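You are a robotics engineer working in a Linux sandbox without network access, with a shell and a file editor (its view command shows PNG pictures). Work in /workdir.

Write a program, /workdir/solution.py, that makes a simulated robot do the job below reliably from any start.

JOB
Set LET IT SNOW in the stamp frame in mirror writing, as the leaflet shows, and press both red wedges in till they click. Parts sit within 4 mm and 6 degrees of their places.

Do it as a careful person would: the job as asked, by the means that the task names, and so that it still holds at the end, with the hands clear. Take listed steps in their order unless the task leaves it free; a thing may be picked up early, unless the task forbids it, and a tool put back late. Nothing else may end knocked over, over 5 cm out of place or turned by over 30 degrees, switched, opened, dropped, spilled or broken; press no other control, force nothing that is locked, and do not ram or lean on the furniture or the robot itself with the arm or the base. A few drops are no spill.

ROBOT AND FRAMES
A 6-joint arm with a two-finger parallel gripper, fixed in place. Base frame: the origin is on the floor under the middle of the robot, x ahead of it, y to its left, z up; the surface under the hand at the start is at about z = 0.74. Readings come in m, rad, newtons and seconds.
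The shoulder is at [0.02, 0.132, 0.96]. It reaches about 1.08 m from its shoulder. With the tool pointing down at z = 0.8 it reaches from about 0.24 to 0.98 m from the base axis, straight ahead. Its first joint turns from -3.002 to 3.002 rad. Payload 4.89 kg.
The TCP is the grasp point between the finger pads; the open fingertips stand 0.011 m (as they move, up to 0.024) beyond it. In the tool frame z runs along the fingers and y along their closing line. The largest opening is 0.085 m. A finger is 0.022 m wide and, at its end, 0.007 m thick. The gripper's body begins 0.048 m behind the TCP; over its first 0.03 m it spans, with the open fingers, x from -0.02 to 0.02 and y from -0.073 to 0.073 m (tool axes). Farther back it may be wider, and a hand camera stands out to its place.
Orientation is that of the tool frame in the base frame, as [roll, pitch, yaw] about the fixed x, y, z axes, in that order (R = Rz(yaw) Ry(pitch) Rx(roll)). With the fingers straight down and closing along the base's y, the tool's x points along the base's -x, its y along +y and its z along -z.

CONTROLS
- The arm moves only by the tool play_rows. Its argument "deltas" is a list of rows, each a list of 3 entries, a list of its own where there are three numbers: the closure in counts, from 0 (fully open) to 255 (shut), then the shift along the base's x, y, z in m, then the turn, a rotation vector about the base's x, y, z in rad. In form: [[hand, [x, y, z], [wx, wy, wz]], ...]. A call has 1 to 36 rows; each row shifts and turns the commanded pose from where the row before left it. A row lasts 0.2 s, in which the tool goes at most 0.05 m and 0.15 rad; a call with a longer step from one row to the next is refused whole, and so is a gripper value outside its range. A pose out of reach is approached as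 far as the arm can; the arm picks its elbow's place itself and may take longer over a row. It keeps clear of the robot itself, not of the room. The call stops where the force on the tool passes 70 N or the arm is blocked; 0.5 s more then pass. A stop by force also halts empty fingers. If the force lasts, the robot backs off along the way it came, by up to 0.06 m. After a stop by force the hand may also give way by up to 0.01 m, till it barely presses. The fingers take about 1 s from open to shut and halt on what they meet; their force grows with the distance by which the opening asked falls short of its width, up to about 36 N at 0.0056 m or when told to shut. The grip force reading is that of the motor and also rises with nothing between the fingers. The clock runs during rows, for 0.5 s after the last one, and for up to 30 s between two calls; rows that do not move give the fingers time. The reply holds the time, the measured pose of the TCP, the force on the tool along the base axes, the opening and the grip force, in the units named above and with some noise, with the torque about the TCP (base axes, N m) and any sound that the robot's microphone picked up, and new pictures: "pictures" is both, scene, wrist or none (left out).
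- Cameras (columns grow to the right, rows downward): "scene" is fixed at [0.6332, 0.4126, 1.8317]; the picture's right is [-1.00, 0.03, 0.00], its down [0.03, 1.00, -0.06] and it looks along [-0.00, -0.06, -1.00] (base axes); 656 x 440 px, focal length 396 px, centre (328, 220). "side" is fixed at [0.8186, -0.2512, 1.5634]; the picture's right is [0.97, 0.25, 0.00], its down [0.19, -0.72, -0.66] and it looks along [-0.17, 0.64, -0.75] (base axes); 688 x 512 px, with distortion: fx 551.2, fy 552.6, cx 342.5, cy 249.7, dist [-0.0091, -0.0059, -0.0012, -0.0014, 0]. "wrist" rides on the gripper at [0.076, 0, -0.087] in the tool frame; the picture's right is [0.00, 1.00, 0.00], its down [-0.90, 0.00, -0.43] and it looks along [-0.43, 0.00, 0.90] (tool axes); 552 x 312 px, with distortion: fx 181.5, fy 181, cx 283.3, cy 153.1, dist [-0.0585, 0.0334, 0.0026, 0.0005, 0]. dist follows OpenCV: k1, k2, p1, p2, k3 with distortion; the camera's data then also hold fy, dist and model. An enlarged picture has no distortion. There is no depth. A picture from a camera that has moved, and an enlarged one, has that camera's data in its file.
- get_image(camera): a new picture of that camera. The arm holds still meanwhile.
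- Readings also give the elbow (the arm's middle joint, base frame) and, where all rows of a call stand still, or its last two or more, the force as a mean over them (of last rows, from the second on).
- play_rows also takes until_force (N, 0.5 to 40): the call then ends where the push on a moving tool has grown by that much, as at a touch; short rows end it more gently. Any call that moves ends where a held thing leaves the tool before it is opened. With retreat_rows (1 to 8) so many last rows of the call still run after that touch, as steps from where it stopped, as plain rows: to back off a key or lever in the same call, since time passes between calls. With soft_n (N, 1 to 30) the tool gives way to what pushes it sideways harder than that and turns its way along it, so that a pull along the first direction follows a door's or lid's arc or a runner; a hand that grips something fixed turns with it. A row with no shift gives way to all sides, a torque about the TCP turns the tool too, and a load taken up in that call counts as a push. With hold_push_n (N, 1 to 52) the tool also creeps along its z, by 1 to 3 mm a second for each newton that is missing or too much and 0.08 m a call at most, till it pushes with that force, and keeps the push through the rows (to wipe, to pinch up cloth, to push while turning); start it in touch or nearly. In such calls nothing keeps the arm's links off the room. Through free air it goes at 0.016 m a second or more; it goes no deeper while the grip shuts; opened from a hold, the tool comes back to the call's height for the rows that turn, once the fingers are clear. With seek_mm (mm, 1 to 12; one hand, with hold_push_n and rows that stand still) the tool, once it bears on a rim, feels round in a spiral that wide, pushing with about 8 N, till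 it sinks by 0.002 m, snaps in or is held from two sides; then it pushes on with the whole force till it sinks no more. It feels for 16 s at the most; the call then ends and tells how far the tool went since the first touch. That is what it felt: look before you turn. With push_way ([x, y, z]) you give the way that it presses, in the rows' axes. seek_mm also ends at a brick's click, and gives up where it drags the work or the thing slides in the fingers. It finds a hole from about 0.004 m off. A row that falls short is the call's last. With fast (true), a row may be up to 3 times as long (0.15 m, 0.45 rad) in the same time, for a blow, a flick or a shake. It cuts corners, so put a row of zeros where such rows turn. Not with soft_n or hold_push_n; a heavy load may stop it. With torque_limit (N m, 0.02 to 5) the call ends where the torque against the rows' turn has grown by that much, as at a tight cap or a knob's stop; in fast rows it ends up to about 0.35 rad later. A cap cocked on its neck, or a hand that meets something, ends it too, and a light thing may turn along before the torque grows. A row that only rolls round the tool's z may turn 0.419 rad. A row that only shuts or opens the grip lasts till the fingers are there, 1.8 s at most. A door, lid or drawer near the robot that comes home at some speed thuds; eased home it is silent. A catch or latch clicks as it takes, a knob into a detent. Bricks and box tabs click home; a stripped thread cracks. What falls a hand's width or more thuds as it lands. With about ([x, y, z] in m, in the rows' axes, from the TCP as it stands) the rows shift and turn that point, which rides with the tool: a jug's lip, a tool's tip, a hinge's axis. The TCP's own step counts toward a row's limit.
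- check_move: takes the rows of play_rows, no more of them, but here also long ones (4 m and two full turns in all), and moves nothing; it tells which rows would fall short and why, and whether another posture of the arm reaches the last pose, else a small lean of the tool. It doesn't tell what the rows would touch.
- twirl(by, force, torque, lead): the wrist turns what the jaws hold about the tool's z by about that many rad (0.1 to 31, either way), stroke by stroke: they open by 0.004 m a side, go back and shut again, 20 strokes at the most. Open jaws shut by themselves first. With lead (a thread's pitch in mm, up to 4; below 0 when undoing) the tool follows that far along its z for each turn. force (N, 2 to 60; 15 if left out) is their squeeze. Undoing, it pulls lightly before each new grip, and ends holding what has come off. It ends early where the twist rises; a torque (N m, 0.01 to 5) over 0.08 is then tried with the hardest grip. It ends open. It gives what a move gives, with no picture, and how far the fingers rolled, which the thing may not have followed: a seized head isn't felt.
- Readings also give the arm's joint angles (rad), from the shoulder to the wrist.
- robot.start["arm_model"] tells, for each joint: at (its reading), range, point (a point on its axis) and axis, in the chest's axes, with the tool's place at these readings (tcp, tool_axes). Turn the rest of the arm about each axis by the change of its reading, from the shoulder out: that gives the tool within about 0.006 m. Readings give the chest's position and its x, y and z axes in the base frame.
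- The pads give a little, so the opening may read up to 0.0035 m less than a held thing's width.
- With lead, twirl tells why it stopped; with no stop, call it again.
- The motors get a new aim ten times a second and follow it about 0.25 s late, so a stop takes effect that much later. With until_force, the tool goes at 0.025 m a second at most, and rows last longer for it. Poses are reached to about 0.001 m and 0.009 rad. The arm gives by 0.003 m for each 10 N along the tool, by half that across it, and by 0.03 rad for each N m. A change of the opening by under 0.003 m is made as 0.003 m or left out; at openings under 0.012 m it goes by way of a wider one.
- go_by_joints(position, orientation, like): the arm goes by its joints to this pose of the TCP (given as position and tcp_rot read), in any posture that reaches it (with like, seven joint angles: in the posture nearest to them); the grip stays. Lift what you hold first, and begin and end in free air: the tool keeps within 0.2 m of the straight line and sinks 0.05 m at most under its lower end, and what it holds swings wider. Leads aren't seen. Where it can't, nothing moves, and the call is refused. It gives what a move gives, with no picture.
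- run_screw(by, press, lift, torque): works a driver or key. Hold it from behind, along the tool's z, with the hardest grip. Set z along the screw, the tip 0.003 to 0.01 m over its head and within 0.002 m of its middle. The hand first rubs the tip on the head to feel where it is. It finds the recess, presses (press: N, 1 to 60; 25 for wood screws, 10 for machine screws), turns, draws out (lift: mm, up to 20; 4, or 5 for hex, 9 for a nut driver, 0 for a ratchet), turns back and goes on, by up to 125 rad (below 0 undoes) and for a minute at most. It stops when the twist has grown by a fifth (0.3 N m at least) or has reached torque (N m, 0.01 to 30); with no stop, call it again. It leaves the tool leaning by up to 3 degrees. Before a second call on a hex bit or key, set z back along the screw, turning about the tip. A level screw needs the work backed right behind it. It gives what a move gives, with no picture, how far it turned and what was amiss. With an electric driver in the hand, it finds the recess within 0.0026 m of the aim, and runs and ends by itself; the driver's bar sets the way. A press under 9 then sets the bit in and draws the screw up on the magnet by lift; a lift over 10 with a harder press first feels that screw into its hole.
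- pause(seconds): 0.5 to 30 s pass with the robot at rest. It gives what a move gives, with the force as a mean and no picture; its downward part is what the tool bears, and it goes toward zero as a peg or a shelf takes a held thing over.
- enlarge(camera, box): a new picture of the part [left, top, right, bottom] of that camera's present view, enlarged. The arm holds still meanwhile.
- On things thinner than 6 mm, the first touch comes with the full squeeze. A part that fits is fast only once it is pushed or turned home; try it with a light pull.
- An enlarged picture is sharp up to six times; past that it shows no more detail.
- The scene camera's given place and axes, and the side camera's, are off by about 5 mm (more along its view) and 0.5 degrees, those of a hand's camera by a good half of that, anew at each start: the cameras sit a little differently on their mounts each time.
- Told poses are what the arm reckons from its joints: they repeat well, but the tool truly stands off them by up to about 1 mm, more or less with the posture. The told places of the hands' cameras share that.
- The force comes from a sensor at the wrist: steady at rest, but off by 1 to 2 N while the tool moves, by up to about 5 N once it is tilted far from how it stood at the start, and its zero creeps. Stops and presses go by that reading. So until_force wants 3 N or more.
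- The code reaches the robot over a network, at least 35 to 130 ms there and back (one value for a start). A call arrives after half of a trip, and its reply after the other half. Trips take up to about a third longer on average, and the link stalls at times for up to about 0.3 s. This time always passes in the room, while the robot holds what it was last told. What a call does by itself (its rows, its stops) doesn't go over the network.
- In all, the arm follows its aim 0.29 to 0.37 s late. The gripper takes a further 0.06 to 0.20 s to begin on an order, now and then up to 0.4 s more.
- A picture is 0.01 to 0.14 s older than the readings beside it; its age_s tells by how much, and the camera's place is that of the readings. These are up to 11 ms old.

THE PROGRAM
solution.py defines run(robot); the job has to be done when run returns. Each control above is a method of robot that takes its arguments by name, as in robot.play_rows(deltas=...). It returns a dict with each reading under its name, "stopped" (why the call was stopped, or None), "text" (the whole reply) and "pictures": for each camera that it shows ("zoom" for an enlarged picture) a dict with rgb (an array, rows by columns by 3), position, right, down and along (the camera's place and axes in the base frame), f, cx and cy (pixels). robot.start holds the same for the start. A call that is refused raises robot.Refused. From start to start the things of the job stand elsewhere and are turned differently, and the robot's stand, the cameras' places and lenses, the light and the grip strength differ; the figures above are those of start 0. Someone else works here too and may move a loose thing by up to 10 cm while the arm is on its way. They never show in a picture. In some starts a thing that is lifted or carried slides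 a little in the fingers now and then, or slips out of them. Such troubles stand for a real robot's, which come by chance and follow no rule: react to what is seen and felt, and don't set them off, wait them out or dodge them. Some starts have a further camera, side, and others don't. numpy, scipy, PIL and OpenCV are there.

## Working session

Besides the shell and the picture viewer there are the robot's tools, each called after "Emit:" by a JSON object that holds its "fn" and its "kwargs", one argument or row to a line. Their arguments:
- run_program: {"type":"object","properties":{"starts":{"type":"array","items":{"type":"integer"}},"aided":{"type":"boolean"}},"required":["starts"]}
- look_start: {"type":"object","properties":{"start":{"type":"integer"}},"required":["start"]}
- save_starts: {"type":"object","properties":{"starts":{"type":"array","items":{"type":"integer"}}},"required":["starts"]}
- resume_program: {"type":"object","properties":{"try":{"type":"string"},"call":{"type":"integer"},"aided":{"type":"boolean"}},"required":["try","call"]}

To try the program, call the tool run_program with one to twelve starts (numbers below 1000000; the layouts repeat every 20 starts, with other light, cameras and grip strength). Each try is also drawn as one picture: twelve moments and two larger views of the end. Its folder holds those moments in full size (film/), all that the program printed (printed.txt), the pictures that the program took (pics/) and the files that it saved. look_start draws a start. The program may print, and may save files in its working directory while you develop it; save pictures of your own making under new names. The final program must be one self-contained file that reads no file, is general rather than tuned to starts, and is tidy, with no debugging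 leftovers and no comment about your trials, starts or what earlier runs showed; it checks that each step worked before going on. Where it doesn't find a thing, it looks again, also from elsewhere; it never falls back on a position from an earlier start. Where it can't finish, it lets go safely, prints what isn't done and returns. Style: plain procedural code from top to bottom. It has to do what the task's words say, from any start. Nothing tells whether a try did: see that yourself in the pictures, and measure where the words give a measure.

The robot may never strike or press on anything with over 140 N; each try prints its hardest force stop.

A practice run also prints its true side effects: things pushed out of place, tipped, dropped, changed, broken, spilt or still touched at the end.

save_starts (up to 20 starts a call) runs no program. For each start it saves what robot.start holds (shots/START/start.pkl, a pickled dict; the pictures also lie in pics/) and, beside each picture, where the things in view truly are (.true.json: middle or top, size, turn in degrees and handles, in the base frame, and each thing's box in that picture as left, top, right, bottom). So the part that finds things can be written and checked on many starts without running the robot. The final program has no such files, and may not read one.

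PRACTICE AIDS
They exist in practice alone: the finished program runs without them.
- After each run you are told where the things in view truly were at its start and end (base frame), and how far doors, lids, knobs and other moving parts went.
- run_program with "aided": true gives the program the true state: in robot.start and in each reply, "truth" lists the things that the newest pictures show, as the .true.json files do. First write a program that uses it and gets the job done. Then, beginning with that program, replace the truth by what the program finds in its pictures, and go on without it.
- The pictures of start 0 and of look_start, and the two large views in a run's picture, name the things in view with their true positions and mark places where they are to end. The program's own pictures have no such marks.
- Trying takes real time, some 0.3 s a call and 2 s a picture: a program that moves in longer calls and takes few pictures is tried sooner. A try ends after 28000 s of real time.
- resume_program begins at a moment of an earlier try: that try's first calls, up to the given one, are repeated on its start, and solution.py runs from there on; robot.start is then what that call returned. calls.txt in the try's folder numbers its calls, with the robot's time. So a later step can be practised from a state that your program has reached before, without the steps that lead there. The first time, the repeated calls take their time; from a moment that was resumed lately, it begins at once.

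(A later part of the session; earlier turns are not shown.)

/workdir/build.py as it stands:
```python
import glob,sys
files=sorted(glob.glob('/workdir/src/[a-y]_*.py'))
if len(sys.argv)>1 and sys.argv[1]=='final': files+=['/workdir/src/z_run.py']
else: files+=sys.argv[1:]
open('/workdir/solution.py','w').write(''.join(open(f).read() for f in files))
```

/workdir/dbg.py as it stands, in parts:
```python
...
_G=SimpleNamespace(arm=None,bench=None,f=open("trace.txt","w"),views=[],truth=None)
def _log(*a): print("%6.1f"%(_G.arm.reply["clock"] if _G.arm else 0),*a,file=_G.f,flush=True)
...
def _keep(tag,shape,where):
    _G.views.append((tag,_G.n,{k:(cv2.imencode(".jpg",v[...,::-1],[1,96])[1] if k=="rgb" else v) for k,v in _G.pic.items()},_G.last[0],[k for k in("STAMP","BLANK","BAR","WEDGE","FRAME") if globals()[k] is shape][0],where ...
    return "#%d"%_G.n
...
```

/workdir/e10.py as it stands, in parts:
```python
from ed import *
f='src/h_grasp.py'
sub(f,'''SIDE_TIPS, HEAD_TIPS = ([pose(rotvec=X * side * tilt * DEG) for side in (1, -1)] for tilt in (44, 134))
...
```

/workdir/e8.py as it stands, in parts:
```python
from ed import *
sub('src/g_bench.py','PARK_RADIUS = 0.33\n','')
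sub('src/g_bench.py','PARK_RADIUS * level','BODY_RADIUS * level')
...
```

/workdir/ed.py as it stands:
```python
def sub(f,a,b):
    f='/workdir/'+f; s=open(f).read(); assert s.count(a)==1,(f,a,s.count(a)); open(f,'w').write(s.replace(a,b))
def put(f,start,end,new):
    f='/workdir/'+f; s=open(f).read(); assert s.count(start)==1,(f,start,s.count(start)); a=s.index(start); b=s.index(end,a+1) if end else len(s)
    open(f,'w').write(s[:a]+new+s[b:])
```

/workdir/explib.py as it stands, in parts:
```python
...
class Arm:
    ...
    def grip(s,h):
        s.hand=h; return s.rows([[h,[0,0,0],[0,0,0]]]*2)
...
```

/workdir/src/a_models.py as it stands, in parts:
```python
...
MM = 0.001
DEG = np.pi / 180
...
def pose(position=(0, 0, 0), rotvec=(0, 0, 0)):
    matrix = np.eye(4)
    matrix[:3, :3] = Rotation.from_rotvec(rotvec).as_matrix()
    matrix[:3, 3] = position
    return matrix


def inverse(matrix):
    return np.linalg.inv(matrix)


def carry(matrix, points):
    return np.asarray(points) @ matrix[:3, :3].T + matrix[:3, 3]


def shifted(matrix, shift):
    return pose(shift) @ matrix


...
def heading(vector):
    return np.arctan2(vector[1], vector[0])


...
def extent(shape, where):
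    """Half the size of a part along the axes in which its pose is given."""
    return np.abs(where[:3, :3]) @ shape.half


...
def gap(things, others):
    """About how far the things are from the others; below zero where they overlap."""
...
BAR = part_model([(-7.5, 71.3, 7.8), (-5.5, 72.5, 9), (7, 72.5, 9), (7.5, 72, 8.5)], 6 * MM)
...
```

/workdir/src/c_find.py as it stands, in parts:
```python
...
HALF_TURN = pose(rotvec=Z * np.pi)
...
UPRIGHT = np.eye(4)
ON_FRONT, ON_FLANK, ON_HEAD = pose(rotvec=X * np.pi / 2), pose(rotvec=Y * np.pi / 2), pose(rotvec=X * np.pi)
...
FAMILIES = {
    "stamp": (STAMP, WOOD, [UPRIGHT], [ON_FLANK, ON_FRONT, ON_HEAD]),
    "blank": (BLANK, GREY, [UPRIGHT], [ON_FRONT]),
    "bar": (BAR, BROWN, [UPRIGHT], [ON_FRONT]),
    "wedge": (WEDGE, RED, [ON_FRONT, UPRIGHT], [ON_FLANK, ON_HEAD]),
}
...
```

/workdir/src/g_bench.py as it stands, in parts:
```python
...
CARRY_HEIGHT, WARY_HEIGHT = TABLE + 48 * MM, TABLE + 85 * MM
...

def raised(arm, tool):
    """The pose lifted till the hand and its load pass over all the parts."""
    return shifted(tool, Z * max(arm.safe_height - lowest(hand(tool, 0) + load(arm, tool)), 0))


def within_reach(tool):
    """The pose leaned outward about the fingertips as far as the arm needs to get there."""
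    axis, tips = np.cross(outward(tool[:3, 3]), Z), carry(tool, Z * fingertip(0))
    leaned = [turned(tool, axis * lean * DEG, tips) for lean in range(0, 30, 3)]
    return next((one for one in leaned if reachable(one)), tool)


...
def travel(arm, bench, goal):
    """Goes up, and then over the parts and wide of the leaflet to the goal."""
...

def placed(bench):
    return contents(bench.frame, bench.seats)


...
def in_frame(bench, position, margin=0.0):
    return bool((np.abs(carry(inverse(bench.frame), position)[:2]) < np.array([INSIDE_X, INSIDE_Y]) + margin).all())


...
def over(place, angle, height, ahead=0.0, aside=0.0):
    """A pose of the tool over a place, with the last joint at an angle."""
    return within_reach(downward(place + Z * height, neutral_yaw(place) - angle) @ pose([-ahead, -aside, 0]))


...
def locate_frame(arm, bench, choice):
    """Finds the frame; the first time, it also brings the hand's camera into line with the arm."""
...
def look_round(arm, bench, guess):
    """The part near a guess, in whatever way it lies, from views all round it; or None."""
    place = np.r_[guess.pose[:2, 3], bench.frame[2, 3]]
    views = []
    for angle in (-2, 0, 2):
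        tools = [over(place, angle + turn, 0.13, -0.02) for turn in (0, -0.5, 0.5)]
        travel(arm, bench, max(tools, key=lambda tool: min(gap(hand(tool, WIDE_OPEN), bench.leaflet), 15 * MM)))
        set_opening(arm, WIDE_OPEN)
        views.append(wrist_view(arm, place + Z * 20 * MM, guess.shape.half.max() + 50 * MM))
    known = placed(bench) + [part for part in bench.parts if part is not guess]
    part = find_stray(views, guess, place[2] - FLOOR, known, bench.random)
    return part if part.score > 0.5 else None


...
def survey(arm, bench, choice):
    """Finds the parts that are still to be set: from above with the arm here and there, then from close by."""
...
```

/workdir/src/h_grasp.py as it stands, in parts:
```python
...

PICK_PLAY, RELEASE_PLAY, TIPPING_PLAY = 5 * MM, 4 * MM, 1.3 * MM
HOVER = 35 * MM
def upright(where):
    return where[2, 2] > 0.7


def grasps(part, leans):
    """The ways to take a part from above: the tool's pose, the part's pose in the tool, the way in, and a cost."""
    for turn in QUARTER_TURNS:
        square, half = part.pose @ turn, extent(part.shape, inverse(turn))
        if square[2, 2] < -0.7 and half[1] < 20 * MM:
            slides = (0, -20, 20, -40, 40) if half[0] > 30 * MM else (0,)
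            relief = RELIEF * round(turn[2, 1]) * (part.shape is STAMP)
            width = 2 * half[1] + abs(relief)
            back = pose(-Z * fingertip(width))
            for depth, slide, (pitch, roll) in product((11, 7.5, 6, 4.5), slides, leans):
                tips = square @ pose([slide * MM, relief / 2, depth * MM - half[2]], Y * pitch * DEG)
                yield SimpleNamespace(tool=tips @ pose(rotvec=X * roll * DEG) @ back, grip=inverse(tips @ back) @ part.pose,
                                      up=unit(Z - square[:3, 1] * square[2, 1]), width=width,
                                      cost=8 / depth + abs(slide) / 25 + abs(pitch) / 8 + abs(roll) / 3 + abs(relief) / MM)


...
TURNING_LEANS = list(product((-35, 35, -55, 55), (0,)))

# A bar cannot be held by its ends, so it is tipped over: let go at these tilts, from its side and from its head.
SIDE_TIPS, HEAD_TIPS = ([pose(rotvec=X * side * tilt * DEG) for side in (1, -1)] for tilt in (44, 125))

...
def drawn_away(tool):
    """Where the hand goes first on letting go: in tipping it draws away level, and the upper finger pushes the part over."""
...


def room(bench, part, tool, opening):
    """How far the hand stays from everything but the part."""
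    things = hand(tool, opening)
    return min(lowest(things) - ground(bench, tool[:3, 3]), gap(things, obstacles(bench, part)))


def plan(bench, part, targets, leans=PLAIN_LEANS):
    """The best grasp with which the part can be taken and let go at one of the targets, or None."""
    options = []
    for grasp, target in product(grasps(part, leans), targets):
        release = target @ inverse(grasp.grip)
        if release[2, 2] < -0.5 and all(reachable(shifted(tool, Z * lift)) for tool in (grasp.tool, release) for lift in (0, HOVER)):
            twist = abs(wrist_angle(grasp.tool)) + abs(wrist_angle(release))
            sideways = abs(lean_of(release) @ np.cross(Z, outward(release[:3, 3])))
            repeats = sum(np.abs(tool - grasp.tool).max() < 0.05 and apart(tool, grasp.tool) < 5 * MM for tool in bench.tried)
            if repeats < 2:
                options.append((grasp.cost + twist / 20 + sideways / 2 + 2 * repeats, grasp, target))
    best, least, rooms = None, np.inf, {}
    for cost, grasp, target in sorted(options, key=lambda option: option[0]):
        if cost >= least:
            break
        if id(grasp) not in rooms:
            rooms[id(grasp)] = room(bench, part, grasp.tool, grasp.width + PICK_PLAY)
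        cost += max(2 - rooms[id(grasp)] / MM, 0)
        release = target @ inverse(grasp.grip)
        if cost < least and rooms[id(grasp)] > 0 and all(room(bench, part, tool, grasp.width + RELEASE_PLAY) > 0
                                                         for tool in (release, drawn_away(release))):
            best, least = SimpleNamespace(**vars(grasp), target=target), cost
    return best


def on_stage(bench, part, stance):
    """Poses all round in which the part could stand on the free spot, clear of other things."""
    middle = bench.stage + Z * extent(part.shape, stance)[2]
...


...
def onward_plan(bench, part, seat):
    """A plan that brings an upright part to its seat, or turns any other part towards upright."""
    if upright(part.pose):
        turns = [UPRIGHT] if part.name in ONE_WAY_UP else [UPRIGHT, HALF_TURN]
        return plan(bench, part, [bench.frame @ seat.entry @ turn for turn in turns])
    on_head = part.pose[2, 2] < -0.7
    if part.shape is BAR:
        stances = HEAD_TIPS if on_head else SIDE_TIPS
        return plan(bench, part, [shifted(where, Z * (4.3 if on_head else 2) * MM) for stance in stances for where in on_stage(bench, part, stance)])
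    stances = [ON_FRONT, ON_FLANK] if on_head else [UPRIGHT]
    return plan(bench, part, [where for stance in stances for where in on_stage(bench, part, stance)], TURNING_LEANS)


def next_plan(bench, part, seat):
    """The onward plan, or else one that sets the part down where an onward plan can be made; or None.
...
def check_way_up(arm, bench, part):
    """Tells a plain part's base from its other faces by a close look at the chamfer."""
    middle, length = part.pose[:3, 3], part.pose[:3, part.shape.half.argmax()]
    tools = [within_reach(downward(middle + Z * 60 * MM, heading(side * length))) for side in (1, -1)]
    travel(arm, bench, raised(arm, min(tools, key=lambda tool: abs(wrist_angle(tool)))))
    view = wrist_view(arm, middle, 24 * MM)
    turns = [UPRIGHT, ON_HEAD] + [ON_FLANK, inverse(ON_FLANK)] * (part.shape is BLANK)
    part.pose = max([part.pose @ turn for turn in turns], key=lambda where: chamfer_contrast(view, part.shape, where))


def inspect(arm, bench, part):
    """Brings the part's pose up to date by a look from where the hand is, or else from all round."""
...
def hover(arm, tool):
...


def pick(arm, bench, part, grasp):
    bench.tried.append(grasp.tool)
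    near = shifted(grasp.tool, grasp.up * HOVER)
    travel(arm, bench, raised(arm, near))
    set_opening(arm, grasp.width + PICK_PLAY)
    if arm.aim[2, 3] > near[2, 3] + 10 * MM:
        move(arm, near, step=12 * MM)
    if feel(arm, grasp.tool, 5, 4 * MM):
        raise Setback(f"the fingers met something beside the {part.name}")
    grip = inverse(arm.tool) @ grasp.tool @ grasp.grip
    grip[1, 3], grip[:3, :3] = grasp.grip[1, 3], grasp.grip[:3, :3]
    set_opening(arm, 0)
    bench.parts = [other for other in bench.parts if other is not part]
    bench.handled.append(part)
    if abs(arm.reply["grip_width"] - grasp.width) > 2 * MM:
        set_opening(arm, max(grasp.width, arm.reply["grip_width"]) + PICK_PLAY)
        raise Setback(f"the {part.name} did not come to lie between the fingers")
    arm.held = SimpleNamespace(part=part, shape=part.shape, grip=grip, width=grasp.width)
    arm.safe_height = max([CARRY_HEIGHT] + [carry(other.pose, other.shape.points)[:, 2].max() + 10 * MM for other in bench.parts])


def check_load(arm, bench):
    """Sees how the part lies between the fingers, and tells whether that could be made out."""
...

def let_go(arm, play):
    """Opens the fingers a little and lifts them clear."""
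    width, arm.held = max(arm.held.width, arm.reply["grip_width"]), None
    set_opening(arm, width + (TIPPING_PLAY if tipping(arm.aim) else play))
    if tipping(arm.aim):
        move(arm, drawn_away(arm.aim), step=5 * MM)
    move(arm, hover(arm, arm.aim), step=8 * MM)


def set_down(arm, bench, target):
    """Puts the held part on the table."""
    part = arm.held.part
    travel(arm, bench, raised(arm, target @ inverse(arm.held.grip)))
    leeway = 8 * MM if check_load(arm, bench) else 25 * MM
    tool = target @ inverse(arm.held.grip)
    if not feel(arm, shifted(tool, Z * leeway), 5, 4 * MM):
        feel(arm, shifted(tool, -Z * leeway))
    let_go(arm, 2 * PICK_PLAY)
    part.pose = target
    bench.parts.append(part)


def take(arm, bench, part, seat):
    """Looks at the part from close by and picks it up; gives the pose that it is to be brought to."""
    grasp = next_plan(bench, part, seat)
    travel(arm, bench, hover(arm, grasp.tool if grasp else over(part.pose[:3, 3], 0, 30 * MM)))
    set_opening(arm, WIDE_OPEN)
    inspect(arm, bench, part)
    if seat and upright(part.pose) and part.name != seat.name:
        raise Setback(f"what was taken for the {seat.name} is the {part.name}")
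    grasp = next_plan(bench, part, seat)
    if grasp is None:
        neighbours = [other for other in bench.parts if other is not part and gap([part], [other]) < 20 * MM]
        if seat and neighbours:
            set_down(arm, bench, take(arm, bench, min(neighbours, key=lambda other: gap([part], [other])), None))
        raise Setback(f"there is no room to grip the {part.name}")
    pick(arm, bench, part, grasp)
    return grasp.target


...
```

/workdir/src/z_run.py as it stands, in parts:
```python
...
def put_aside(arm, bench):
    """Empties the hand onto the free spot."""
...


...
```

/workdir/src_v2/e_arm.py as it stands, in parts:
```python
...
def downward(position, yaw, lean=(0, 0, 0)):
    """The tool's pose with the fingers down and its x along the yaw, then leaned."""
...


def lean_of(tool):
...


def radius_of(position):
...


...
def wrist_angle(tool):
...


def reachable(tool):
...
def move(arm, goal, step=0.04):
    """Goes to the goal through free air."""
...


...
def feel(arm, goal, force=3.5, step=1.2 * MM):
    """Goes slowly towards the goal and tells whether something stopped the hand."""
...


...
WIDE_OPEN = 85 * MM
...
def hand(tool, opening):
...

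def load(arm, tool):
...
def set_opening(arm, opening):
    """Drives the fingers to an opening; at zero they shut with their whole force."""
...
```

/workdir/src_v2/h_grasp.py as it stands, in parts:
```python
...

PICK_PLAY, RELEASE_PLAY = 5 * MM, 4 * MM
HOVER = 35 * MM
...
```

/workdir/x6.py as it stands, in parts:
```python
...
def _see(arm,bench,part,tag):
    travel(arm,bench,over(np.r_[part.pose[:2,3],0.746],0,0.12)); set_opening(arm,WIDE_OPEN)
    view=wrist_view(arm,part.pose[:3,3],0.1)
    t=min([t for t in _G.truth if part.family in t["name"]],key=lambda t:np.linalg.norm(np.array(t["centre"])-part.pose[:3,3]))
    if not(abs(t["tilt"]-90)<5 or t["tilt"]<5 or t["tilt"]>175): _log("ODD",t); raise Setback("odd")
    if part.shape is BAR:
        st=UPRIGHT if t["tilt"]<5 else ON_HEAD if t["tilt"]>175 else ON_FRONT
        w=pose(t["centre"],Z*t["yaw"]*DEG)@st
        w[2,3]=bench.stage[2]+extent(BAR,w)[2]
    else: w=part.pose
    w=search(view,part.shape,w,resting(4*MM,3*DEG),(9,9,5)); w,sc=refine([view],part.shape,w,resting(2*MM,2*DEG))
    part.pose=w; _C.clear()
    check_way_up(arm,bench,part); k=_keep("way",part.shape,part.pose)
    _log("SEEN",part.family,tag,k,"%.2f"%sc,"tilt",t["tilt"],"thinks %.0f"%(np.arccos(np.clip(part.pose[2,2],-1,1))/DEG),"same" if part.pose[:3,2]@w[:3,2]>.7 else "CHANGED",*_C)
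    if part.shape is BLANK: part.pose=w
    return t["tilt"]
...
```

Emit:
{"fn": "run_program", "kwargs": {
  "starts": [3,11],
  "aided": true
}}

```text
start 3: the program ran to its end; ended at 355 s after 243 calls; force stops 0; side effects: none; picture: runs/042_start3/film.png
truly, at the start (base frame, m): stamp frame middle [0.623, 0.393, 0.749], turned 133.0 degrees; letter l stamp middle [0.393, 0.494, 0.759], turned 46.0 degrees; letter e stamp middle [0.842, 0.148, 0.759], turned -34.0 degrees; letter t stamp middle [0.309, 0.581, 0.759], turned 45.0 degrees; blank spacer middle [0.697, 0.14, 0.757], turned 138.0 degrees; letter i stamp middle [0.806, 0.113, 0.759], turned -131.0 degrees; letter t stamp middle [0.29, 0.487, 0.759], turned 125.0 degrees; snowflake stamp middle [0.43, 0.464, 0.759], turned -131.0 degrees; letter s stamp middle [0.788, 0.045, 0.759], turned 96.0 degrees; letter n stamp middle [0.351, 0.424, 0.759], turned -130.0 degrees; letter o stamp middle [0.7, 0.215, 0.759], turned 89.0 degrees; letter w stamp middle [0.368, 0.537, 0.759], turned -128.0 degrees; snowflake stamp middle [0.771, 0.218, 0.759], turned 128.0 degrees; spacing bar middle [0.432, 0.586, 0.752], turned -49.0 degrees; spacing bar middle [0.843, 0.233, 0.752], turned -37.0 degrees; locking wedge middle [0.475, 0.482, 0.753], turned 76.0 degrees
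truly, at the end (base frame, m): stamp frame middle [0.623, 0.393, 0.749], turned 133.0 degrees; letter l stamp middle [0.393, 0.494, 0.759], turned 46.0 degrees; letter e stamp middle [0.842, 0.148, 0.759], turned -34.0 degrees; letter t stamp middle [0.309, 0.581, 0.759], turned 45.0 degrees; blank spacer middle [0.697, 0.14, 0.757], turned 138.0 degrees; letter i stamp middle [0.806, 0.113, 0.759], turned -131.0 degrees; letter t stamp middle [0.29, 0.487, 0.759], turned 125.0 degrees; snowflake stamp middle [0.43, 0.464, 0.759], turned -131.0 degrees; letter s stamp middle [0.788, 0.045, 0.759], turned 96.0 degrees; letter n stamp middle [0.351, 0.424, 0.759], turned -130.0 degrees; letter o stamp middle [0.7, 0.215, 0.759], turned 89.0 degrees; letter w stamp middle [0.368, 0.537, 0.759], turned -128.0 degrees; snowflake stamp middle [0.771, 0.218, 0.759], turned 128.0 degrees; spacing bar middle [0.472, 0.295, 0.747], turned -147.0 degrees; spacing bar middle [0.843, 0.233, 0.752], turned -37.0 degrees; locking wedge middle [0.475, 0.482, 0.753], turned 76.0 degrees
Not done: the L is not in its place; the E is not in its place; the T is not in its place; the blank is not in its place; the I is not in its place; the T is not in its place; the bar is not in its place; the snowflake is not in its place; the S is not in its place; the N is not in its place; the O is not in its place; the W is not in its place; the snowflake is not in its place; the bar is not in its place; the wedge is not in its place; the wedge is not in its place; a wedge has not clicked; a wedge has not clicked.

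start 11: the program ran to its end; ended at 352 s after 243 calls; force stops 0; side effects: none; picture: runs/042_start11/film.png
truly, at the start (base frame, m): stamp frame middle [0.597, -0.217, 0.749], turned -92.0 degrees; letter l stamp middle [0.528, 0.047, 0.759], turned 1.0 degrees; letter e stamp middle [0.618, -0.573, 0.759], turned -33.0 degrees; letter t stamp middle [0.672, -0.082, 0.754], turned 87.0 degrees; blank spacer middle [0.505, -0.478, 0.757], turned -11.0 degrees; letter i stamp middle [0.647, -0.451, 0.759], turned 100.0 degrees; letter t stamp middle [0.577, 0.061, 0.759], turned -153.0 degrees; snowflake stamp middle [0.646, -0.011, 0.759], turned 4.0 degrees; letter s stamp middle [0.594, -0.442, 0.759], turned 105.0 degrees; letter n stamp middle [0.517, 0.147, 0.759], turned 49.0 degrees; letter o stamp middle [0.676, -0.337, 0.754], turned -135.0 degrees; letter w stamp middle [0.535, 0.004, 0.759], turned -91.0 degrees; snowflake stamp middle [0.576, -0.394, 0.759], turned 56.0 degrees; spacing bar middle [0.693, 0.084, 0.752], turned -90.0 degrees; spacing bar middle [0.699, -0.503, 0.752], turned -90.0 degrees; locking wedge middle [0.7, -0.021, 0.753], turned -141.0 degrees
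truly, at the end (base frame, m): stamp frame middle [0.597, -0.217, 0.749], turned -92.0 degrees; letter l stamp middle [0.528, 0.047, 0.759], turned 1.0 degrees; letter e stamp middle [0.618, -0.573, 0.759], turned -33.0 degrees; letter t stamp middle [0.672, -0.082, 0.754], turned 87.0 degrees; blank spacer middle [0.505, -0.478, 0.757], turned -11.0 degrees; letter i stamp middle [0.647, -0.451, 0.759], turned 100.0 degrees; letter t stamp middle [0.577, 0.061, 0.759], turned -153.0 degrees; snowflake stamp middle [0.646, -0.011, 0.759], turned 4.0 degrees; letter s stamp middle [0.594, -0.442, 0.759], turned 105.0 degrees; letter n stamp middle [0.517, 0.147, 0.759], turned 49.0 degrees; letter o stamp middle [0.676, -0.337, 0.754], turned -135.0 degrees; letter w stamp middle [0.535, 0.004, 0.759], turned -91.0 degrees; snowflake stamp middle [0.576, -0.394, 0.759], turned 56.0 degrees; spacing bar middle [0.432, -0.224, 0.747], turned -30.0 degrees; spacing bar middle [0.699, -0.503, 0.752], turned -90.0 degrees; locking wedge middle [0.7, -0.021, 0.753], turned -141.0 degrees
Not done: the L is not in its place; the E is not in its place; the T is not in its place; the blank is not in its place; the I is not in its place; the T is not in its place; the bar is not in its place; the snowflake is not in its place; the S is not in its place; the N is not in its place; the O is not in its place; the W is not in its place; the snowflake is not in its place; the bar is not in its place; the wedge is not in its place; the wedge is not in its place; a wedge has not clicked; a wedge has not clicked.
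```

```bash
cd /workdir && for s in 3 11; do echo == $s; grep -E "SEEN|!!|ODD|NO PLAN|no turn|Error|WATCH" runs/042_start$s/trace.txt | awk '/WATCH/{printf "%s:%s/%s/w%s ",$3,$6,$8,$17; next}{print "\n" substr($0,1,110)}' | grep .; done
```

```text
== 3
  93.2 SEEN bar 0 #30 0.91 tilt 0 thinks 0 same 0.033 0.019
touch:49/-19.4/w17.8 open:53/-19.4/w18.9 0:60/-17.1/w18.9 1:90/-11.3/w18.9 
 125.7 SEEN bar 1 #37 0.72 tilt 90 thinks 90 CHANGED 0.010 0.040
touch:136/-19.2/w15.0 open:137/-19.2/w16.1 0:146/-16.9/w16.1 1:180/-14.7/w16.1 
 156.8 SEEN bar 2 #44 0.98 tilt 180 thinks 180 same 0.069 0.033
touch:125/-21.1/w17.8 open:180/-30.6/w18.9 0:180/-30.6/w18.9 1:180/-30.6/w18.9 
 189.7 SEEN bar 3 #51 0.83 tilt 180 thinks 180 same 0.077 0.033
touch:125/-21.4/w17.8 open:180/-30.0/w18.9 0:180/-30.0/w18.9 1:180/-30.0/w19.2 
 222.5 SEEN bar 4 #58 0.86 tilt 180 thinks 180 same 0.083 0.033
touch:125/-21.4/w17.8 open:180/-30.8/w18.9 0:180/-30.8/w18.9 1:180/-30.8/w18.9 
 254.9 SEEN bar 5 #65 0.87 tilt 180 thinks 180 same 0.083 0.033
touch:125/-20.5/w17.8 open:180/-28.6/w18.9 0:180/-28.6/w18.9 1:180/-28.6/w18.9 
 287.8 SEEN bar 6 #72 0.87 tilt 180 thinks 180 same 0.078 0.033
touch:125/-22.4/w17.8 open:180/-29.6/w19.2 0:180/-29.6/w19.2 1:180/-29.6/w19.2 
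 320.1 SEEN bar 7 #79 0.82 tilt 180 thinks 180 same 0.077 0.033
touch:125/-21.1/w17.8 open:180/-24.7/w18.9 0:180/-24.7/w19.2 1:180/-24.7/w19.2 
 352.5 SEEN bar 8 #86 0.87 tilt 180 thinks 180 same 0.078 0.033
== 11
  85.6 SEEN bar 0 #30 0.95 tilt 0 thinks 0 same 0.033 0.013
touch:49/-19.8/w18.0 open:51/-19.8/w18.7 0:59/-17.6/w18.7 1:90/-12.6/w18.7 
 119.1 SEEN bar 1 #37 0.96 tilt 90 thinks 90 CHANGED 0.012 0.022
touch:136/-18.8/w14.7 open:138/-18.8/w16.0 0:146/-16.6/w16.0 1:180/-12.5/w16.0 
 150.7 SEEN bar 2 #44 0.87 tilt 180 thinks 180 same 0.072 0.033
touch:125/-20.9/w18.0 open:180/-30.8/w18.7 0:180/-30.8/w18.7 1:180/-30.8/w18.7 
 183.7 SEEN bar 3 #51 0.90 tilt 180 thinks 180 same 0.069 0.033
touch:125/-20.8/w18.0 open:180/-28.8/w18.7 0:180/-28.8/w18.7 1:180/-28.8/w18.7 
 216.7 SEEN bar 4 #58 0.95 tilt 180 thinks 180 same 0.072 0.033
touch:125/-21.4/w18.0 open:180/-30.0/w18.7 0:180/-30.0/w18.7 1:180/-30.0/w18.7 
 250.1 SEEN bar 5 #65 0.88 tilt 180 thinks 180 same 0.077 0.033
touch:125/-21.2/w18.0 open:180/-30.6/w18.7 0:180/-30.6/w18.7 1:180/-30.6/w18.7 
 283.3 SEEN bar 6 #72 0.95 tilt 180 thinks 180 same 0.080 0.033
touch:125/-21.5/w18.0 open:180/-30.9/w18.7 0:180/-30.9/w18.7 1:180/-30.9/w18.7 
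 316.3 SEEN bar 7 #79 0.97 tilt 180 thinks 180 same 0.079 0.033
touch:125/-21.7/w18.0 open:180/-27.0/w18.7 0:180/-27.0/w18.7 1:180/-27.0/w18.7 
 349.4 SEEN bar 8 #86 0.96 tilt 180 thinks 180 same 0.075 0.033
```

```bash
cd /workdir && rm -rf src_v3 && cp -r src src_v3 && python3 - <<'EOF'
from ed import *
f='src/h_grasp.py'
put(f,'\n# A bar cannot be held by its ends','\n\ndef room(','')
sub(f,'PICK_PLAY, RELEASE_PLAY, TIPPING_PLAY = 5 * MM, 4 * MM, 1.3 * MM','PICK_PLAY, RELEASE_PLAY = 5 * MM, 4 * MM')
sub(f,'(11, 7.5, 6, 4.5)','(11, 7.5, 5)')
sub(f,'''        release = target @ inverse(grasp.grip)
        if cost < least and rooms[id(grasp)] > 0 and all(room(bench, part, tool, grasp.width + RELEASE_PLAY) > 0
                                                         for tool in (release, drawn_away(release))):
''','''        release = target @ inverse(grasp.grip)
        if cost < least and rooms[id(grasp)] > 0 and room(bench, part, release, grasp.width + RELEASE_PLAY) > 0:
''')
sub(f,'''    return where[2, 2] > 0.7
''','''    return where[2, 2] > 0.7


def on_end(part):
    return part.shape is BAR and abs(part.pose[2, 0]) > 0.7
''')
put(f,'    on_head = part.pose[2, 2] < -0.7','    return plan(bench, part, [where for stance in stances for where in on_stage(bench, part, stance)], TURNING','''    if part.shape is BAR and not on_end(part):
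        # A bar is too long to be held by its ends, so it is turned by way of standing on one.
        stances = [ON_FLANK, inverse(ON_FLANK)]
    else:
        stances = [ON_FRONT, ON_FLANK] if part.pose[2, 2] < -0.7 else [UPRIGHT]
''')
put(f,'def let_go(','def take(','''def let_go(arm, play):
    """Opens the fingers a little and lifts them clear."""
    width, arm.held = max(arm.held.width, arm.reply["grip_width"]), None
    set_opening(arm, width + play)
    move(arm, hover(arm, arm.aim), step=8 * MM)


def set_down(arm, bench, target):
    """Puts the held part on the table."""
    part = arm.held.part
    above = raised(arm, target @ inverse(arm.held.grip))
    travel(arm, bench, shifted(above, Z * max((raised(arm, arm.aim) - above)[2, 3], 0)))
    leeway = 8 * MM if check_load(arm, bench) else 25 * MM
    tool = target @ inverse(arm.held.grip)
    if not feel(arm, shifted(tool, Z * leeway), 5, 4 * MM):
        feel(arm, shifted(tool, -Z * leeway))
    part.pose = target
    bench.parts.append(part)
    arm.safe_height = height_over(bench.parts)
    let_go(arm, 2 * PICK_PLAY)


''')
sub(f,'''    arm.safe_height = max([CARRY_HEIGHT] + [carry(other.pose, other.shape.points)[:, 2].max() + 10 * MM for other in bench.parts])
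''','''    arm.safe_height = height_over(bench.parts)
''')
sub('src/g_bench.py','''def raised(arm, tool):''','''def height_over(parts):
    return max([CARRY_HEIGHT] + [carry(part.pose, part.shape.points)[:, 2].max() + 10 * MM for part in parts])


def raised(arm, tool):''')
EOF
sed -n '/^def take/,$p' src/h_grasp.py
```

```text
def take(arm, bench, part, seat):
    """Looks at the part from close by and picks it up; gives the pose that it is to be brought to."""
    grasp = next_plan(bench, part, seat)
    travel(arm, bench, hover(arm, grasp.tool if grasp else over(part.pose[:3, 3], 0, 30 * MM)))
    set_opening(arm, WIDE_OPEN)
    inspect(arm, bench, part)
    if seat and upright(part.pose) and part.name != seat.name:
        raise Setback(f"what was taken for the {seat.name} is the {part.name}")
    grasp = next_plan(bench, part, seat)
    if grasp is None:
        neighbours = [other for other in bench.parts if other is not part and gap([part], [other]) < 20 * MM]
        if seat and neighbours:
            set_down(arm, bench, take(arm, bench, min(neighbours, key=lambda other: gap([part], [other])), None))
        raise Setback(f"there is no room to grip the {part.name}")
    pick(arm, bench, part, grasp)
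    return grasp.target


def fetch(arm, bench, part, seat):
    """Gets the part into the hand in a way that suits its seat, by way of the free spot where needed."""
    for _ in range(5):
        target = take(arm, bench, part, seat)
        if in_frame(bench, target[:3, 3]):
            return target
        set_down(arm, bench, target)
    raise Setback(f"the {part.name} could not be brought upright")
```

```bash
cd /workdir && python3 - <<'EOF'
from ed import *
f='src/h_grasp.py'
sub(f,'''    arm.safe_height = height_over(bench.parts)
    let_go''','''    arm.safe_height = max(arm.safe_height, height_over(bench.parts))
    let_go''')
sub(f,'''    tools = [within_reach(downward(middle + Z * 60 * MM, heading(side * length))) for side in (1, -1)]
    travel(arm, bench, raised(arm, min(tools, key=lambda tool: abs(wrist_angle(tool)))))
''','''    tools = [raised(arm, within_reach(downward(middle + Z * 60 * MM, heading(side * length)))) for side in (1, -1)]
    travel(arm, bench, clearest(bench, sorted(tools, key=lambda tool: abs(wrist_angle(tool)))))
''')
sub(f,'''    inspect(arm, bench, part)
    if seat and upright''','''    if not on_end(part):
        inspect(arm, bench, part)
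    if seat and seat.family in ("bar", "blank") and not on_end(part) and 0 < spare_picks(bench, seat.family) < 8:
        check_way_up(arm, bench, part)
    if seat and upright''')
sub(f,'''def take(arm''','''def spare_picks(bench, family):
    """How often a part of the family has been in the hand without getting to its seat."""
    return (sum(part.family == family for part in bench.handled)
            - sum(seat.family == family and seat.filled is not None for seat in bench.seats))


def take(arm''')
g='src/g_bench.py'
sub(g,'''        tools = [over(place, angle + turn, 0.13, -0.02) for turn in (0, -0.5, 0.5)]
        travel(arm, bench, max(tools, key=lambda tool: min(gap(hand(tool, WIDE_OPEN), bench.leaflet), 15 * MM)))
''','''        travel(arm, bench, clearest(bench, [over(place, angle + turn, 0.13, -0.02) for turn in (0, -0.5, 0.5)]))
''')
sub(g,'''def placed(bench):''','''def clearest(bench, tools):
    """The first pose within reach at which the open hand is well clear of the leaflet, or else the clearest."""
    return max(tools, key=lambda tool: (reachable(tool), min(gap(hand(tool, WIDE_OPEN), bench.leaflet), 15 * MM)))


def placed(bench):''')
EOF
cat > x9.py <<'EOF'


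# ======== experiment: turn a bar and the blank into wrong stances, then have them fetched ========
_cc=chamfer_contrast
_C=[]
def chamfer_contrast(*a):
    r=_cc(*a); _C.append("%.3f"%r); return r
def _tilt(part):
    t=min([t for t in _G.truth if part.family in t["name"]],key=lambda t:np.linalg.norm(np.array(t["centre"])-part.pose[:3,3])); return t["tilt"]
_cw=check_way_up
def check_way_up(arm,bench,part):
    _C.clear(); _cw(arm,bench,part)
    _log("SEEN",part.family,_keep("way",part.shape,part.pose),"tilt",_tilt(part),"thinks %.0f"%(np.arccos(np.clip(part.pose[2,2],-1,1))/DEG),*_C)
def _turn(arm,bench,part,st):
    bench.tried=[]
    g=plan(bench,part,[w for s in st for w in on_stage(bench,part,s)],TURNING_LEANS)
    if g is None: _log("no turn"); return False
    pick(arm,bench,part,g); set_down(arm,bench,g.target); return True
def _right(arm,bench,part,seat):
    bench.handled=[part]; bench.tried=[]
    for _ in range(5):
        t=take(arm,bench,part,seat)
        if in_frame(bench,t[:3,3]): break
        set_down(arm,bench,t)
    else: _log("FAILED"); return
    travel(arm,bench,raised(arm,arm.aim)); check_load(arm,bench); _log("RESULT",part.family,_tilt(part)); put_aside(arm,bench)
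def do_job(arm,bench,choice):
    put_aside(arm,bench); locate_frame(arm,bench,choice); survey(arm,bench,choice)
    arm.safe_height=CARRY_HEIGHT
    if choice>2: return []
    part=min([p for p in bench.parts if p.family=="bar"],key=lambda p:radius_of(p.pose[:3,3])); home=part.pose
    set_down(arm,bench,take(arm,bench,part,None))
    for st in ([ON_HEAD],[ON_FRONT,inverse(ON_FRONT)]):
        if _turn(arm,bench,part,[ON_FLANK,inverse(ON_FLANK)]) and _turn(arm,bench,part,st):
            if st[0] is ON_HEAD: part.pose=part.pose@ON_HEAD
            _right(arm,bench,part,bench.seats[6])
    g=plan(bench,part,[shifted(home,Z*1*MM),shifted(home,Z*1*MM)@HALF_TURN]); pick(arm,bench,part,g); set_down(arm,bench,g.target)
    part=[p for p in bench.parts if p.family=="blank"][0]
    set_down(arm,bench,take(arm,bench,part,None))
    for sts in ([ON_FLANK],[ON_FRONT,ON_HEAD],[ON_FRONT]):
        if all(_turn(arm,bench,part,[s]) for s in sts):
            if sts[-1] is not ON_FRONT: part.pose=pose(part.pose[:3,3],Z*(heading(part.pose[:3,1])-np.pi/2))
            _right(arm,bench,part,bench.seats[3])
    return []
EOF
cat > t13.py <<'EOF'
exec(open('/workdir/dev.py').read())
bench,a=pickle.load(open('/workdir/runs/024_start57/state5.pkl','rb'))
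for s in bench.seats: s.shape=FAMILIES[s.family][0]
for p in bench.parts: p.shape=FAMILIES[p.family][0]
seat=bench.seats[6]; seat.filled=None; bench.tried=[]
print(bench.stage,bench.frame[:3,3])
for st in (ON_FRONT,ON_HEAD):
  for yaw in (0,60,120):
    part=SimpleNamespace(name='bar',family='bar',shape=BAR,pose=pose([.48,.28,.74+extent(BAR,st)[2]],Z*yaw*DEG)@st)
    for k in range(3):
        t=time.time(); p=next_plan(bench,part,seat)
        if p is None: print('none'); break
        r=p.target@inverse(p.grip)
        print(yaw,k,'%.1f'%p.cost,p.grip[:3,3]/MM,p.target[2,:3],'lean %.0f %.0f'%(np.linalg.norm(lean_of(p.tool))/DEG,np.linalg.norm(lean_of(r))/DEG),'room %.1f %.1f'%(room(bench,part,p.tool,p.width+PICK_PLAY)/MM,room(bench,part,r,p.width+RELEASE_PLAY)/MM),'self %.1f'%(gap(hand(p.tool,p.width+10*MM),[part])/MM),'%.1fs'%(time.time()-t))
        part.pose=p.target
EOF
python3 t13.py
```

```text
[0.468 0.255 0.739] [0.57  0.415 0.745]
0 0 5.4 [ 0.86   0.    25.866] [-1.  0.  0.] lean 35 55 room 4.9 59.1 self 5.0 0.5s
0 1 0.7 [ 0.  -0.  86.1] [-1.  0.  0.] lean 0 0 room 116.1 116.0 self 5.0 3.0s
0 2 7.6 [50.378 -0.    59.875] [0. 0. 1.] lean 55 35 room 103.2 1.4 self 5.0 0.2s
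60 0 5.4 [ 0.86   0.    25.866] [-1.  0.  0.] lean 35 55 room 4.9 59.1 self 5.0 0.4s
60 1 0.7 [ 0.  -0.  86.1] [-1.  0.  0.] lean 0 0 room 116.1 116.0 self 5.0 3.1s
60 2 7.6 [50.378 -0.    59.875] [0. 0. 1.] lean 55 35 room 103.2 1.4 self 5.0 0.2s
120 0 5.4 [ 0.86   0.    25.866] [1. 0. 0.] lean 35 55 room 4.9 59.1 self 5.0 0.7s
120 1 7.6 [-50.378  -0.     59.875] [0. 0. 1.] lean 55 35 room 92.0 1.4 self 5.0 0.1s
120 2 0.7 [ 0.  -0.  21.1] [0. 0. 1.] lean 0 0 room 4.3 1.1 self 5.0 0.3s
0 0 5.4 [ 0.   0.  24.6] [-1.  0.  0.] lean 35 55 room 2.0 57.8 self 5.0 0.5s
0 1 7.6 [50.378  0.    59.875] [0. 0. 1.] lean 55 35 room 68.6 1.4 self 5.0 0.3s
0 2 0.7 [ 0.  -0.  21.1] [0. 0. 1.] lean 0 0 room 4.3 1.1 self 5.0 0.3s
60 0 5.4 [ 0.   0.  24.6] [-1.  0.  0.] lean 35 55 room 2.0 57.8 self 5.0 0.5s
60 1 7.6 [50.378  0.    59.875] [0. 0. 1.] lean 55 35 room 68.6 1.4 self 5.0 0.3s
60 2 0.7 [ 0.  -0.  21.1] [0. 0. 1.] lean 0 0 room 4.3 1.1 self 5.0 0.3s
120 0 5.4 [ 0.   0.  24.6] [1. 0. 0.] lean 35 55 room 2.0 57.8 self 5.0 0.7s
120 1 7.6 [50.378  0.    59.875] [0. 0. 1.] lean 55 35 room 68.6 1.4 self 5.0 0.3s
120 2 0.7 [-0.   0.  21.1] [0. 0. 1.] lean 0 0 room 4.3 1.1 self 5.0 0.3s
```

```bash
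cd /workdir && python3 build.py src/z_run.py dbg.py x9.py
```

```text
(no output)
```

Emit:
{"fn": "run_program", "kwargs": {
  "starts": [3,11,16],
  "aided": true
}}

```text
start 3: the program ran to its end; ended at 483 s after 242 calls; force stops 0; side effects: none; picture: runs/043_start3/film.png
truly, at the start (base frame, m): stamp frame middle [0.623, 0.393, 0.749], turned 133.0 degrees; letter l stamp middle [0.393, 0.494, 0.759], turned 46.0 degrees; letter e stamp middle [0.842, 0.148, 0.759], turned -34.0 degrees; letter t stamp middle [0.309, 0.581, 0.759], turned 45.0 degrees; blank spacer middle [0.697, 0.14, 0.757], turned 138.0 degrees; letter i stamp middle [0.806, 0.113, 0.759], turned -131.0 degrees; letter t stamp middle [0.29, 0.487, 0.759], turned 125.0 degrees; snowflake stamp middle [0.43, 0.464, 0.759], turned -131.0 degrees; letter s stamp middle [0.788, 0.045, 0.759], turned 96.0 degrees; letter n stamp middle [0.351, 0.424, 0.759], turned -130.0 degrees; letter o stamp middle [0.7, 0.215, 0.759], turned 89.0 degrees; letter w stamp middle [0.368, 0.537, 0.759], turned -128.0 degrees; snowflake stamp middle [0.771, 0.218, 0.759], turned 128.0 degrees; spacing bar middle [0.432, 0.586, 0.752], turned -49.0 degrees; spacing bar middle [0.843, 0.233, 0.752], turned -37.0 degrees; locking wedge middle [0.475, 0.482, 0.753], turned 76.0 degrees
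truly, at the end (base frame, m): stamp frame middle [0.623, 0.393, 0.749], turned 133.0 degrees; letter l stamp middle [0.393, 0.494, 0.759], turned 46.0 degrees; letter e stamp middle [0.842, 0.148, 0.759], turned -34.0 degrees; letter t stamp middle [0.309, 0.581, 0.759], turned 45.0 degrees; blank spacer middle [0.697, 0.14, 0.757], turned 138.0 degrees; letter i stamp middle [0.806, 0.113, 0.759], turned -131.0 degrees; letter t stamp middle [0.29, 0.487, 0.759], turned 125.0 degrees; snowflake stamp middle [0.43, 0.464, 0.759], turned -131.0 degrees; letter s stamp middle [0.788, 0.045, 0.759], turned 96.0 degrees; letter n stamp middle [0.351, 0.424, 0.759], turned -130.0 degrees; letter o stamp middle [0.7, 0.215, 0.759], turned 89.0 degrees; letter w stamp middle [0.368, 0.537, 0.759], turned -128.0 degrees; snowflake stamp middle [0.771, 0.218, 0.759], turned 128.0 degrees; spacing bar middle [0.476, 0.29, 0.812], turned 120.0 degrees; spacing bar middle [0.843, 0.233, 0.752], turned -37.0 degrees; locking wedge middle [0.475, 0.482, 0.753], turned 76.0 degrees
CRASH

start 11: the program ran to its end; ended at 619 s after 292 calls; force stops 0; side effects: none; picture: runs/043_start11/film.png
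truly, at the start (base frame, m): stamp frame middle [0.597, -0.217, 0.749], turned -92.0 degrees; letter l stamp middle [0.528, 0.047, 0.759], turned 1.0 degrees; letter e stamp middle [0.618, -0.573, 0.759], turned -33.0 degrees; letter t stamp middle [0.672, -0.082, 0.754], turned 87.0 degrees; blank spacer middle [0.505, -0.478, 0.757], turned -11.0 degrees; letter i stamp middle [0.647, -0.451, 0.759], turned 100.0 degrees; letter t stamp middle [0.577, 0.061, 0.759], turned -153.0 degrees; snowflake stamp middle [0.646, -0.011, 0.759], turned 4.0 degrees; letter s stamp middle [0.594, -0.442, 0.759], turned 105.0 degrees; letter n stamp middle [0.517, 0.147, 0.759], turned 49.0 degrees; letter o stamp middle [0.676, -0.337, 0.754], turned -135.0 degrees; letter w stamp middle [0.535, 0.004, 0.759], turned -91.0 degrees; snowflake stamp middle [0.576, -0.394, 0.759], turned 56.0 degrees; spacing bar middle [0.693, 0.084, 0.752], turned -90.0 degrees; spacing bar middle [0.699, -0.503, 0.752], turned -90.0 degrees; locking wedge middle [0.7, -0.021, 0.753], turned -141.0 degrees
truly, at the end (base frame, m): stamp frame middle [0.597, -0.217, 0.749], turned -92.0 degrees; letter l stamp middle [0.528, 0.047, 0.759], turned 1.0 degrees; letter e stamp middle [0.618, -0.573, 0.759], turned -33.0 degrees; letter t stamp middle [0.672, -0.082, 0.754], turned 87.0 degrees; blank spacer middle [0.505, -0.478, 0.757], turned -11.0 degrees; letter i stamp middle [0.647, -0.451, 0.759], turned 100.0 degrees; letter t stamp middle [0.577, 0.061, 0.759], turned -153.0 degrees; snowflake stamp middle [0.646, -0.011, 0.759], turned 4.0 degrees; letter s stamp middle [0.594, -0.442, 0.759], turned 105.0 degrees; letter n stamp middle [0.517, 0.147, 0.759], turned 49.0 degrees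; letter o stamp middle [0.676, -0.337, 0.754], turned -135.0 degrees; letter w stamp middle [0.535, 0.004, 0.759], turned -91.0 degrees; snowflake stamp middle [0.576, -0.394, 0.759], turned 56.0 degrees; spacing bar middle [0.435, -0.217, 0.812], turned -120.0 degrees; spacing bar middle [0.699, -0.503, 0.752], turned -90.0 degrees; locking wedge middle [0.7, -0.021, 0.753], turned -141.0 degrees
CRASH

start 16: the program ran to its end; ended at 840 s after 422 calls; force stops 0; side effects: none; picture: runs/043_start16/film.png
truly, at the start (base frame, m): stamp frame middle [0.696, 0.544, 0.749], turned 156.0 degrees; letter l stamp middle [0.415, 0.592, 0.759], turned -34.0 degrees; letter e stamp middle [0.826, 0.331, 0.759], turned 142.0 degrees; letter t stamp middle [0.525, 0.682, 0.759], turned -152.0 degrees; blank spacer middle [0.88, 0.209, 0.757], turned -171.0 degrees; letter i stamp middle [0.873, 0.295, 0.759], turned -88.0 degrees; letter t stamp middle [0.362, 0.704, 0.759], turned 156.0 degrees; snowflake stamp middle [0.489, 0.591, 0.759], turned 72.0 degrees; letter s stamp middle [0.855, 0.166, 0.759], turned 47.0 degrees; letter n stamp middle [0.452, 0.549, 0.759], turned -150.0 degrees; letter o stamp middle [0.783, 0.358, 0.759], turned 105.0 degrees; letter w stamp middle [0.4, 0.673, 0.759], turned 4.0 degrees; snowflake stamp middle [0.734, 0.395, 0.754], turned 136.0 degrees; spacing bar middle [0.523, 0.748, 0.752], turned -45.0 degrees; spacing bar middle [0.921, 0.351, 0.752], turned -45.0 degrees; locking wedge middle [0.457, 0.735, 0.753], turned -7.0 degrees
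truly, at the end (base frame, m): stamp frame middle [0.696, 0.544, 0.749], turned 156.0 degrees; letter l stamp middle [0.415, 0.592, 0.759], turned -34.0 degrees; letter e stamp middle [0.826, 0.331, 0.759], turned 142.0 degrees; letter t stamp middle [0.525, 0.682, 0.759], turned -152.0 degrees; blank spacer middle [0.536, 0.408, 0.752], turned -150.0 degrees; letter i stamp middle [0.873, 0.295, 0.759], turned -88.0 degrees; letter t stamp middle [0.362, 0.704, 0.759], turned 156.0 degrees; snowflake stamp middle [0.489, 0.591, 0.759], turned 72.0 degrees; letter s stamp middle [0.855, 0.166, 0.759], turned 47.0 degrees; letter n stamp middle [0.452, 0.549, 0.759], turned -150.0 degrees; letter o stamp middle [0.783, 0.358, 0.759], turned 105.0 degrees; letter w stamp middle [0.4, 0.673, 0.759], turned 4.0 degrees; snowflake stamp middle [0.734, 0.395, 0.754], turned 136.0 degrees; spacing bar middle [0.523, 0.75, 0.752], turned -46.0 degrees; spacing bar middle [0.921, 0.351, 0.752], turned -45.0 degrees; locking wedge middle [0.457, 0.735, 0.753], turned -7.0 degrees
Not done: the L is not in its place; the E is not in its place; the T is not in its place; the blank is not in its place; the I is not in its place; the T is not in its place; the bar is not in its place; the snowflake is not in its place; the S is not in its place; the N is not in its place; the O is not in its place; the W is not in its place; the snowflake is not in its place; the bar is not in its place; the wedge is not in its place; the wedge is not in its place; a wedge has not clicked; a wedge has not clicked.
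```

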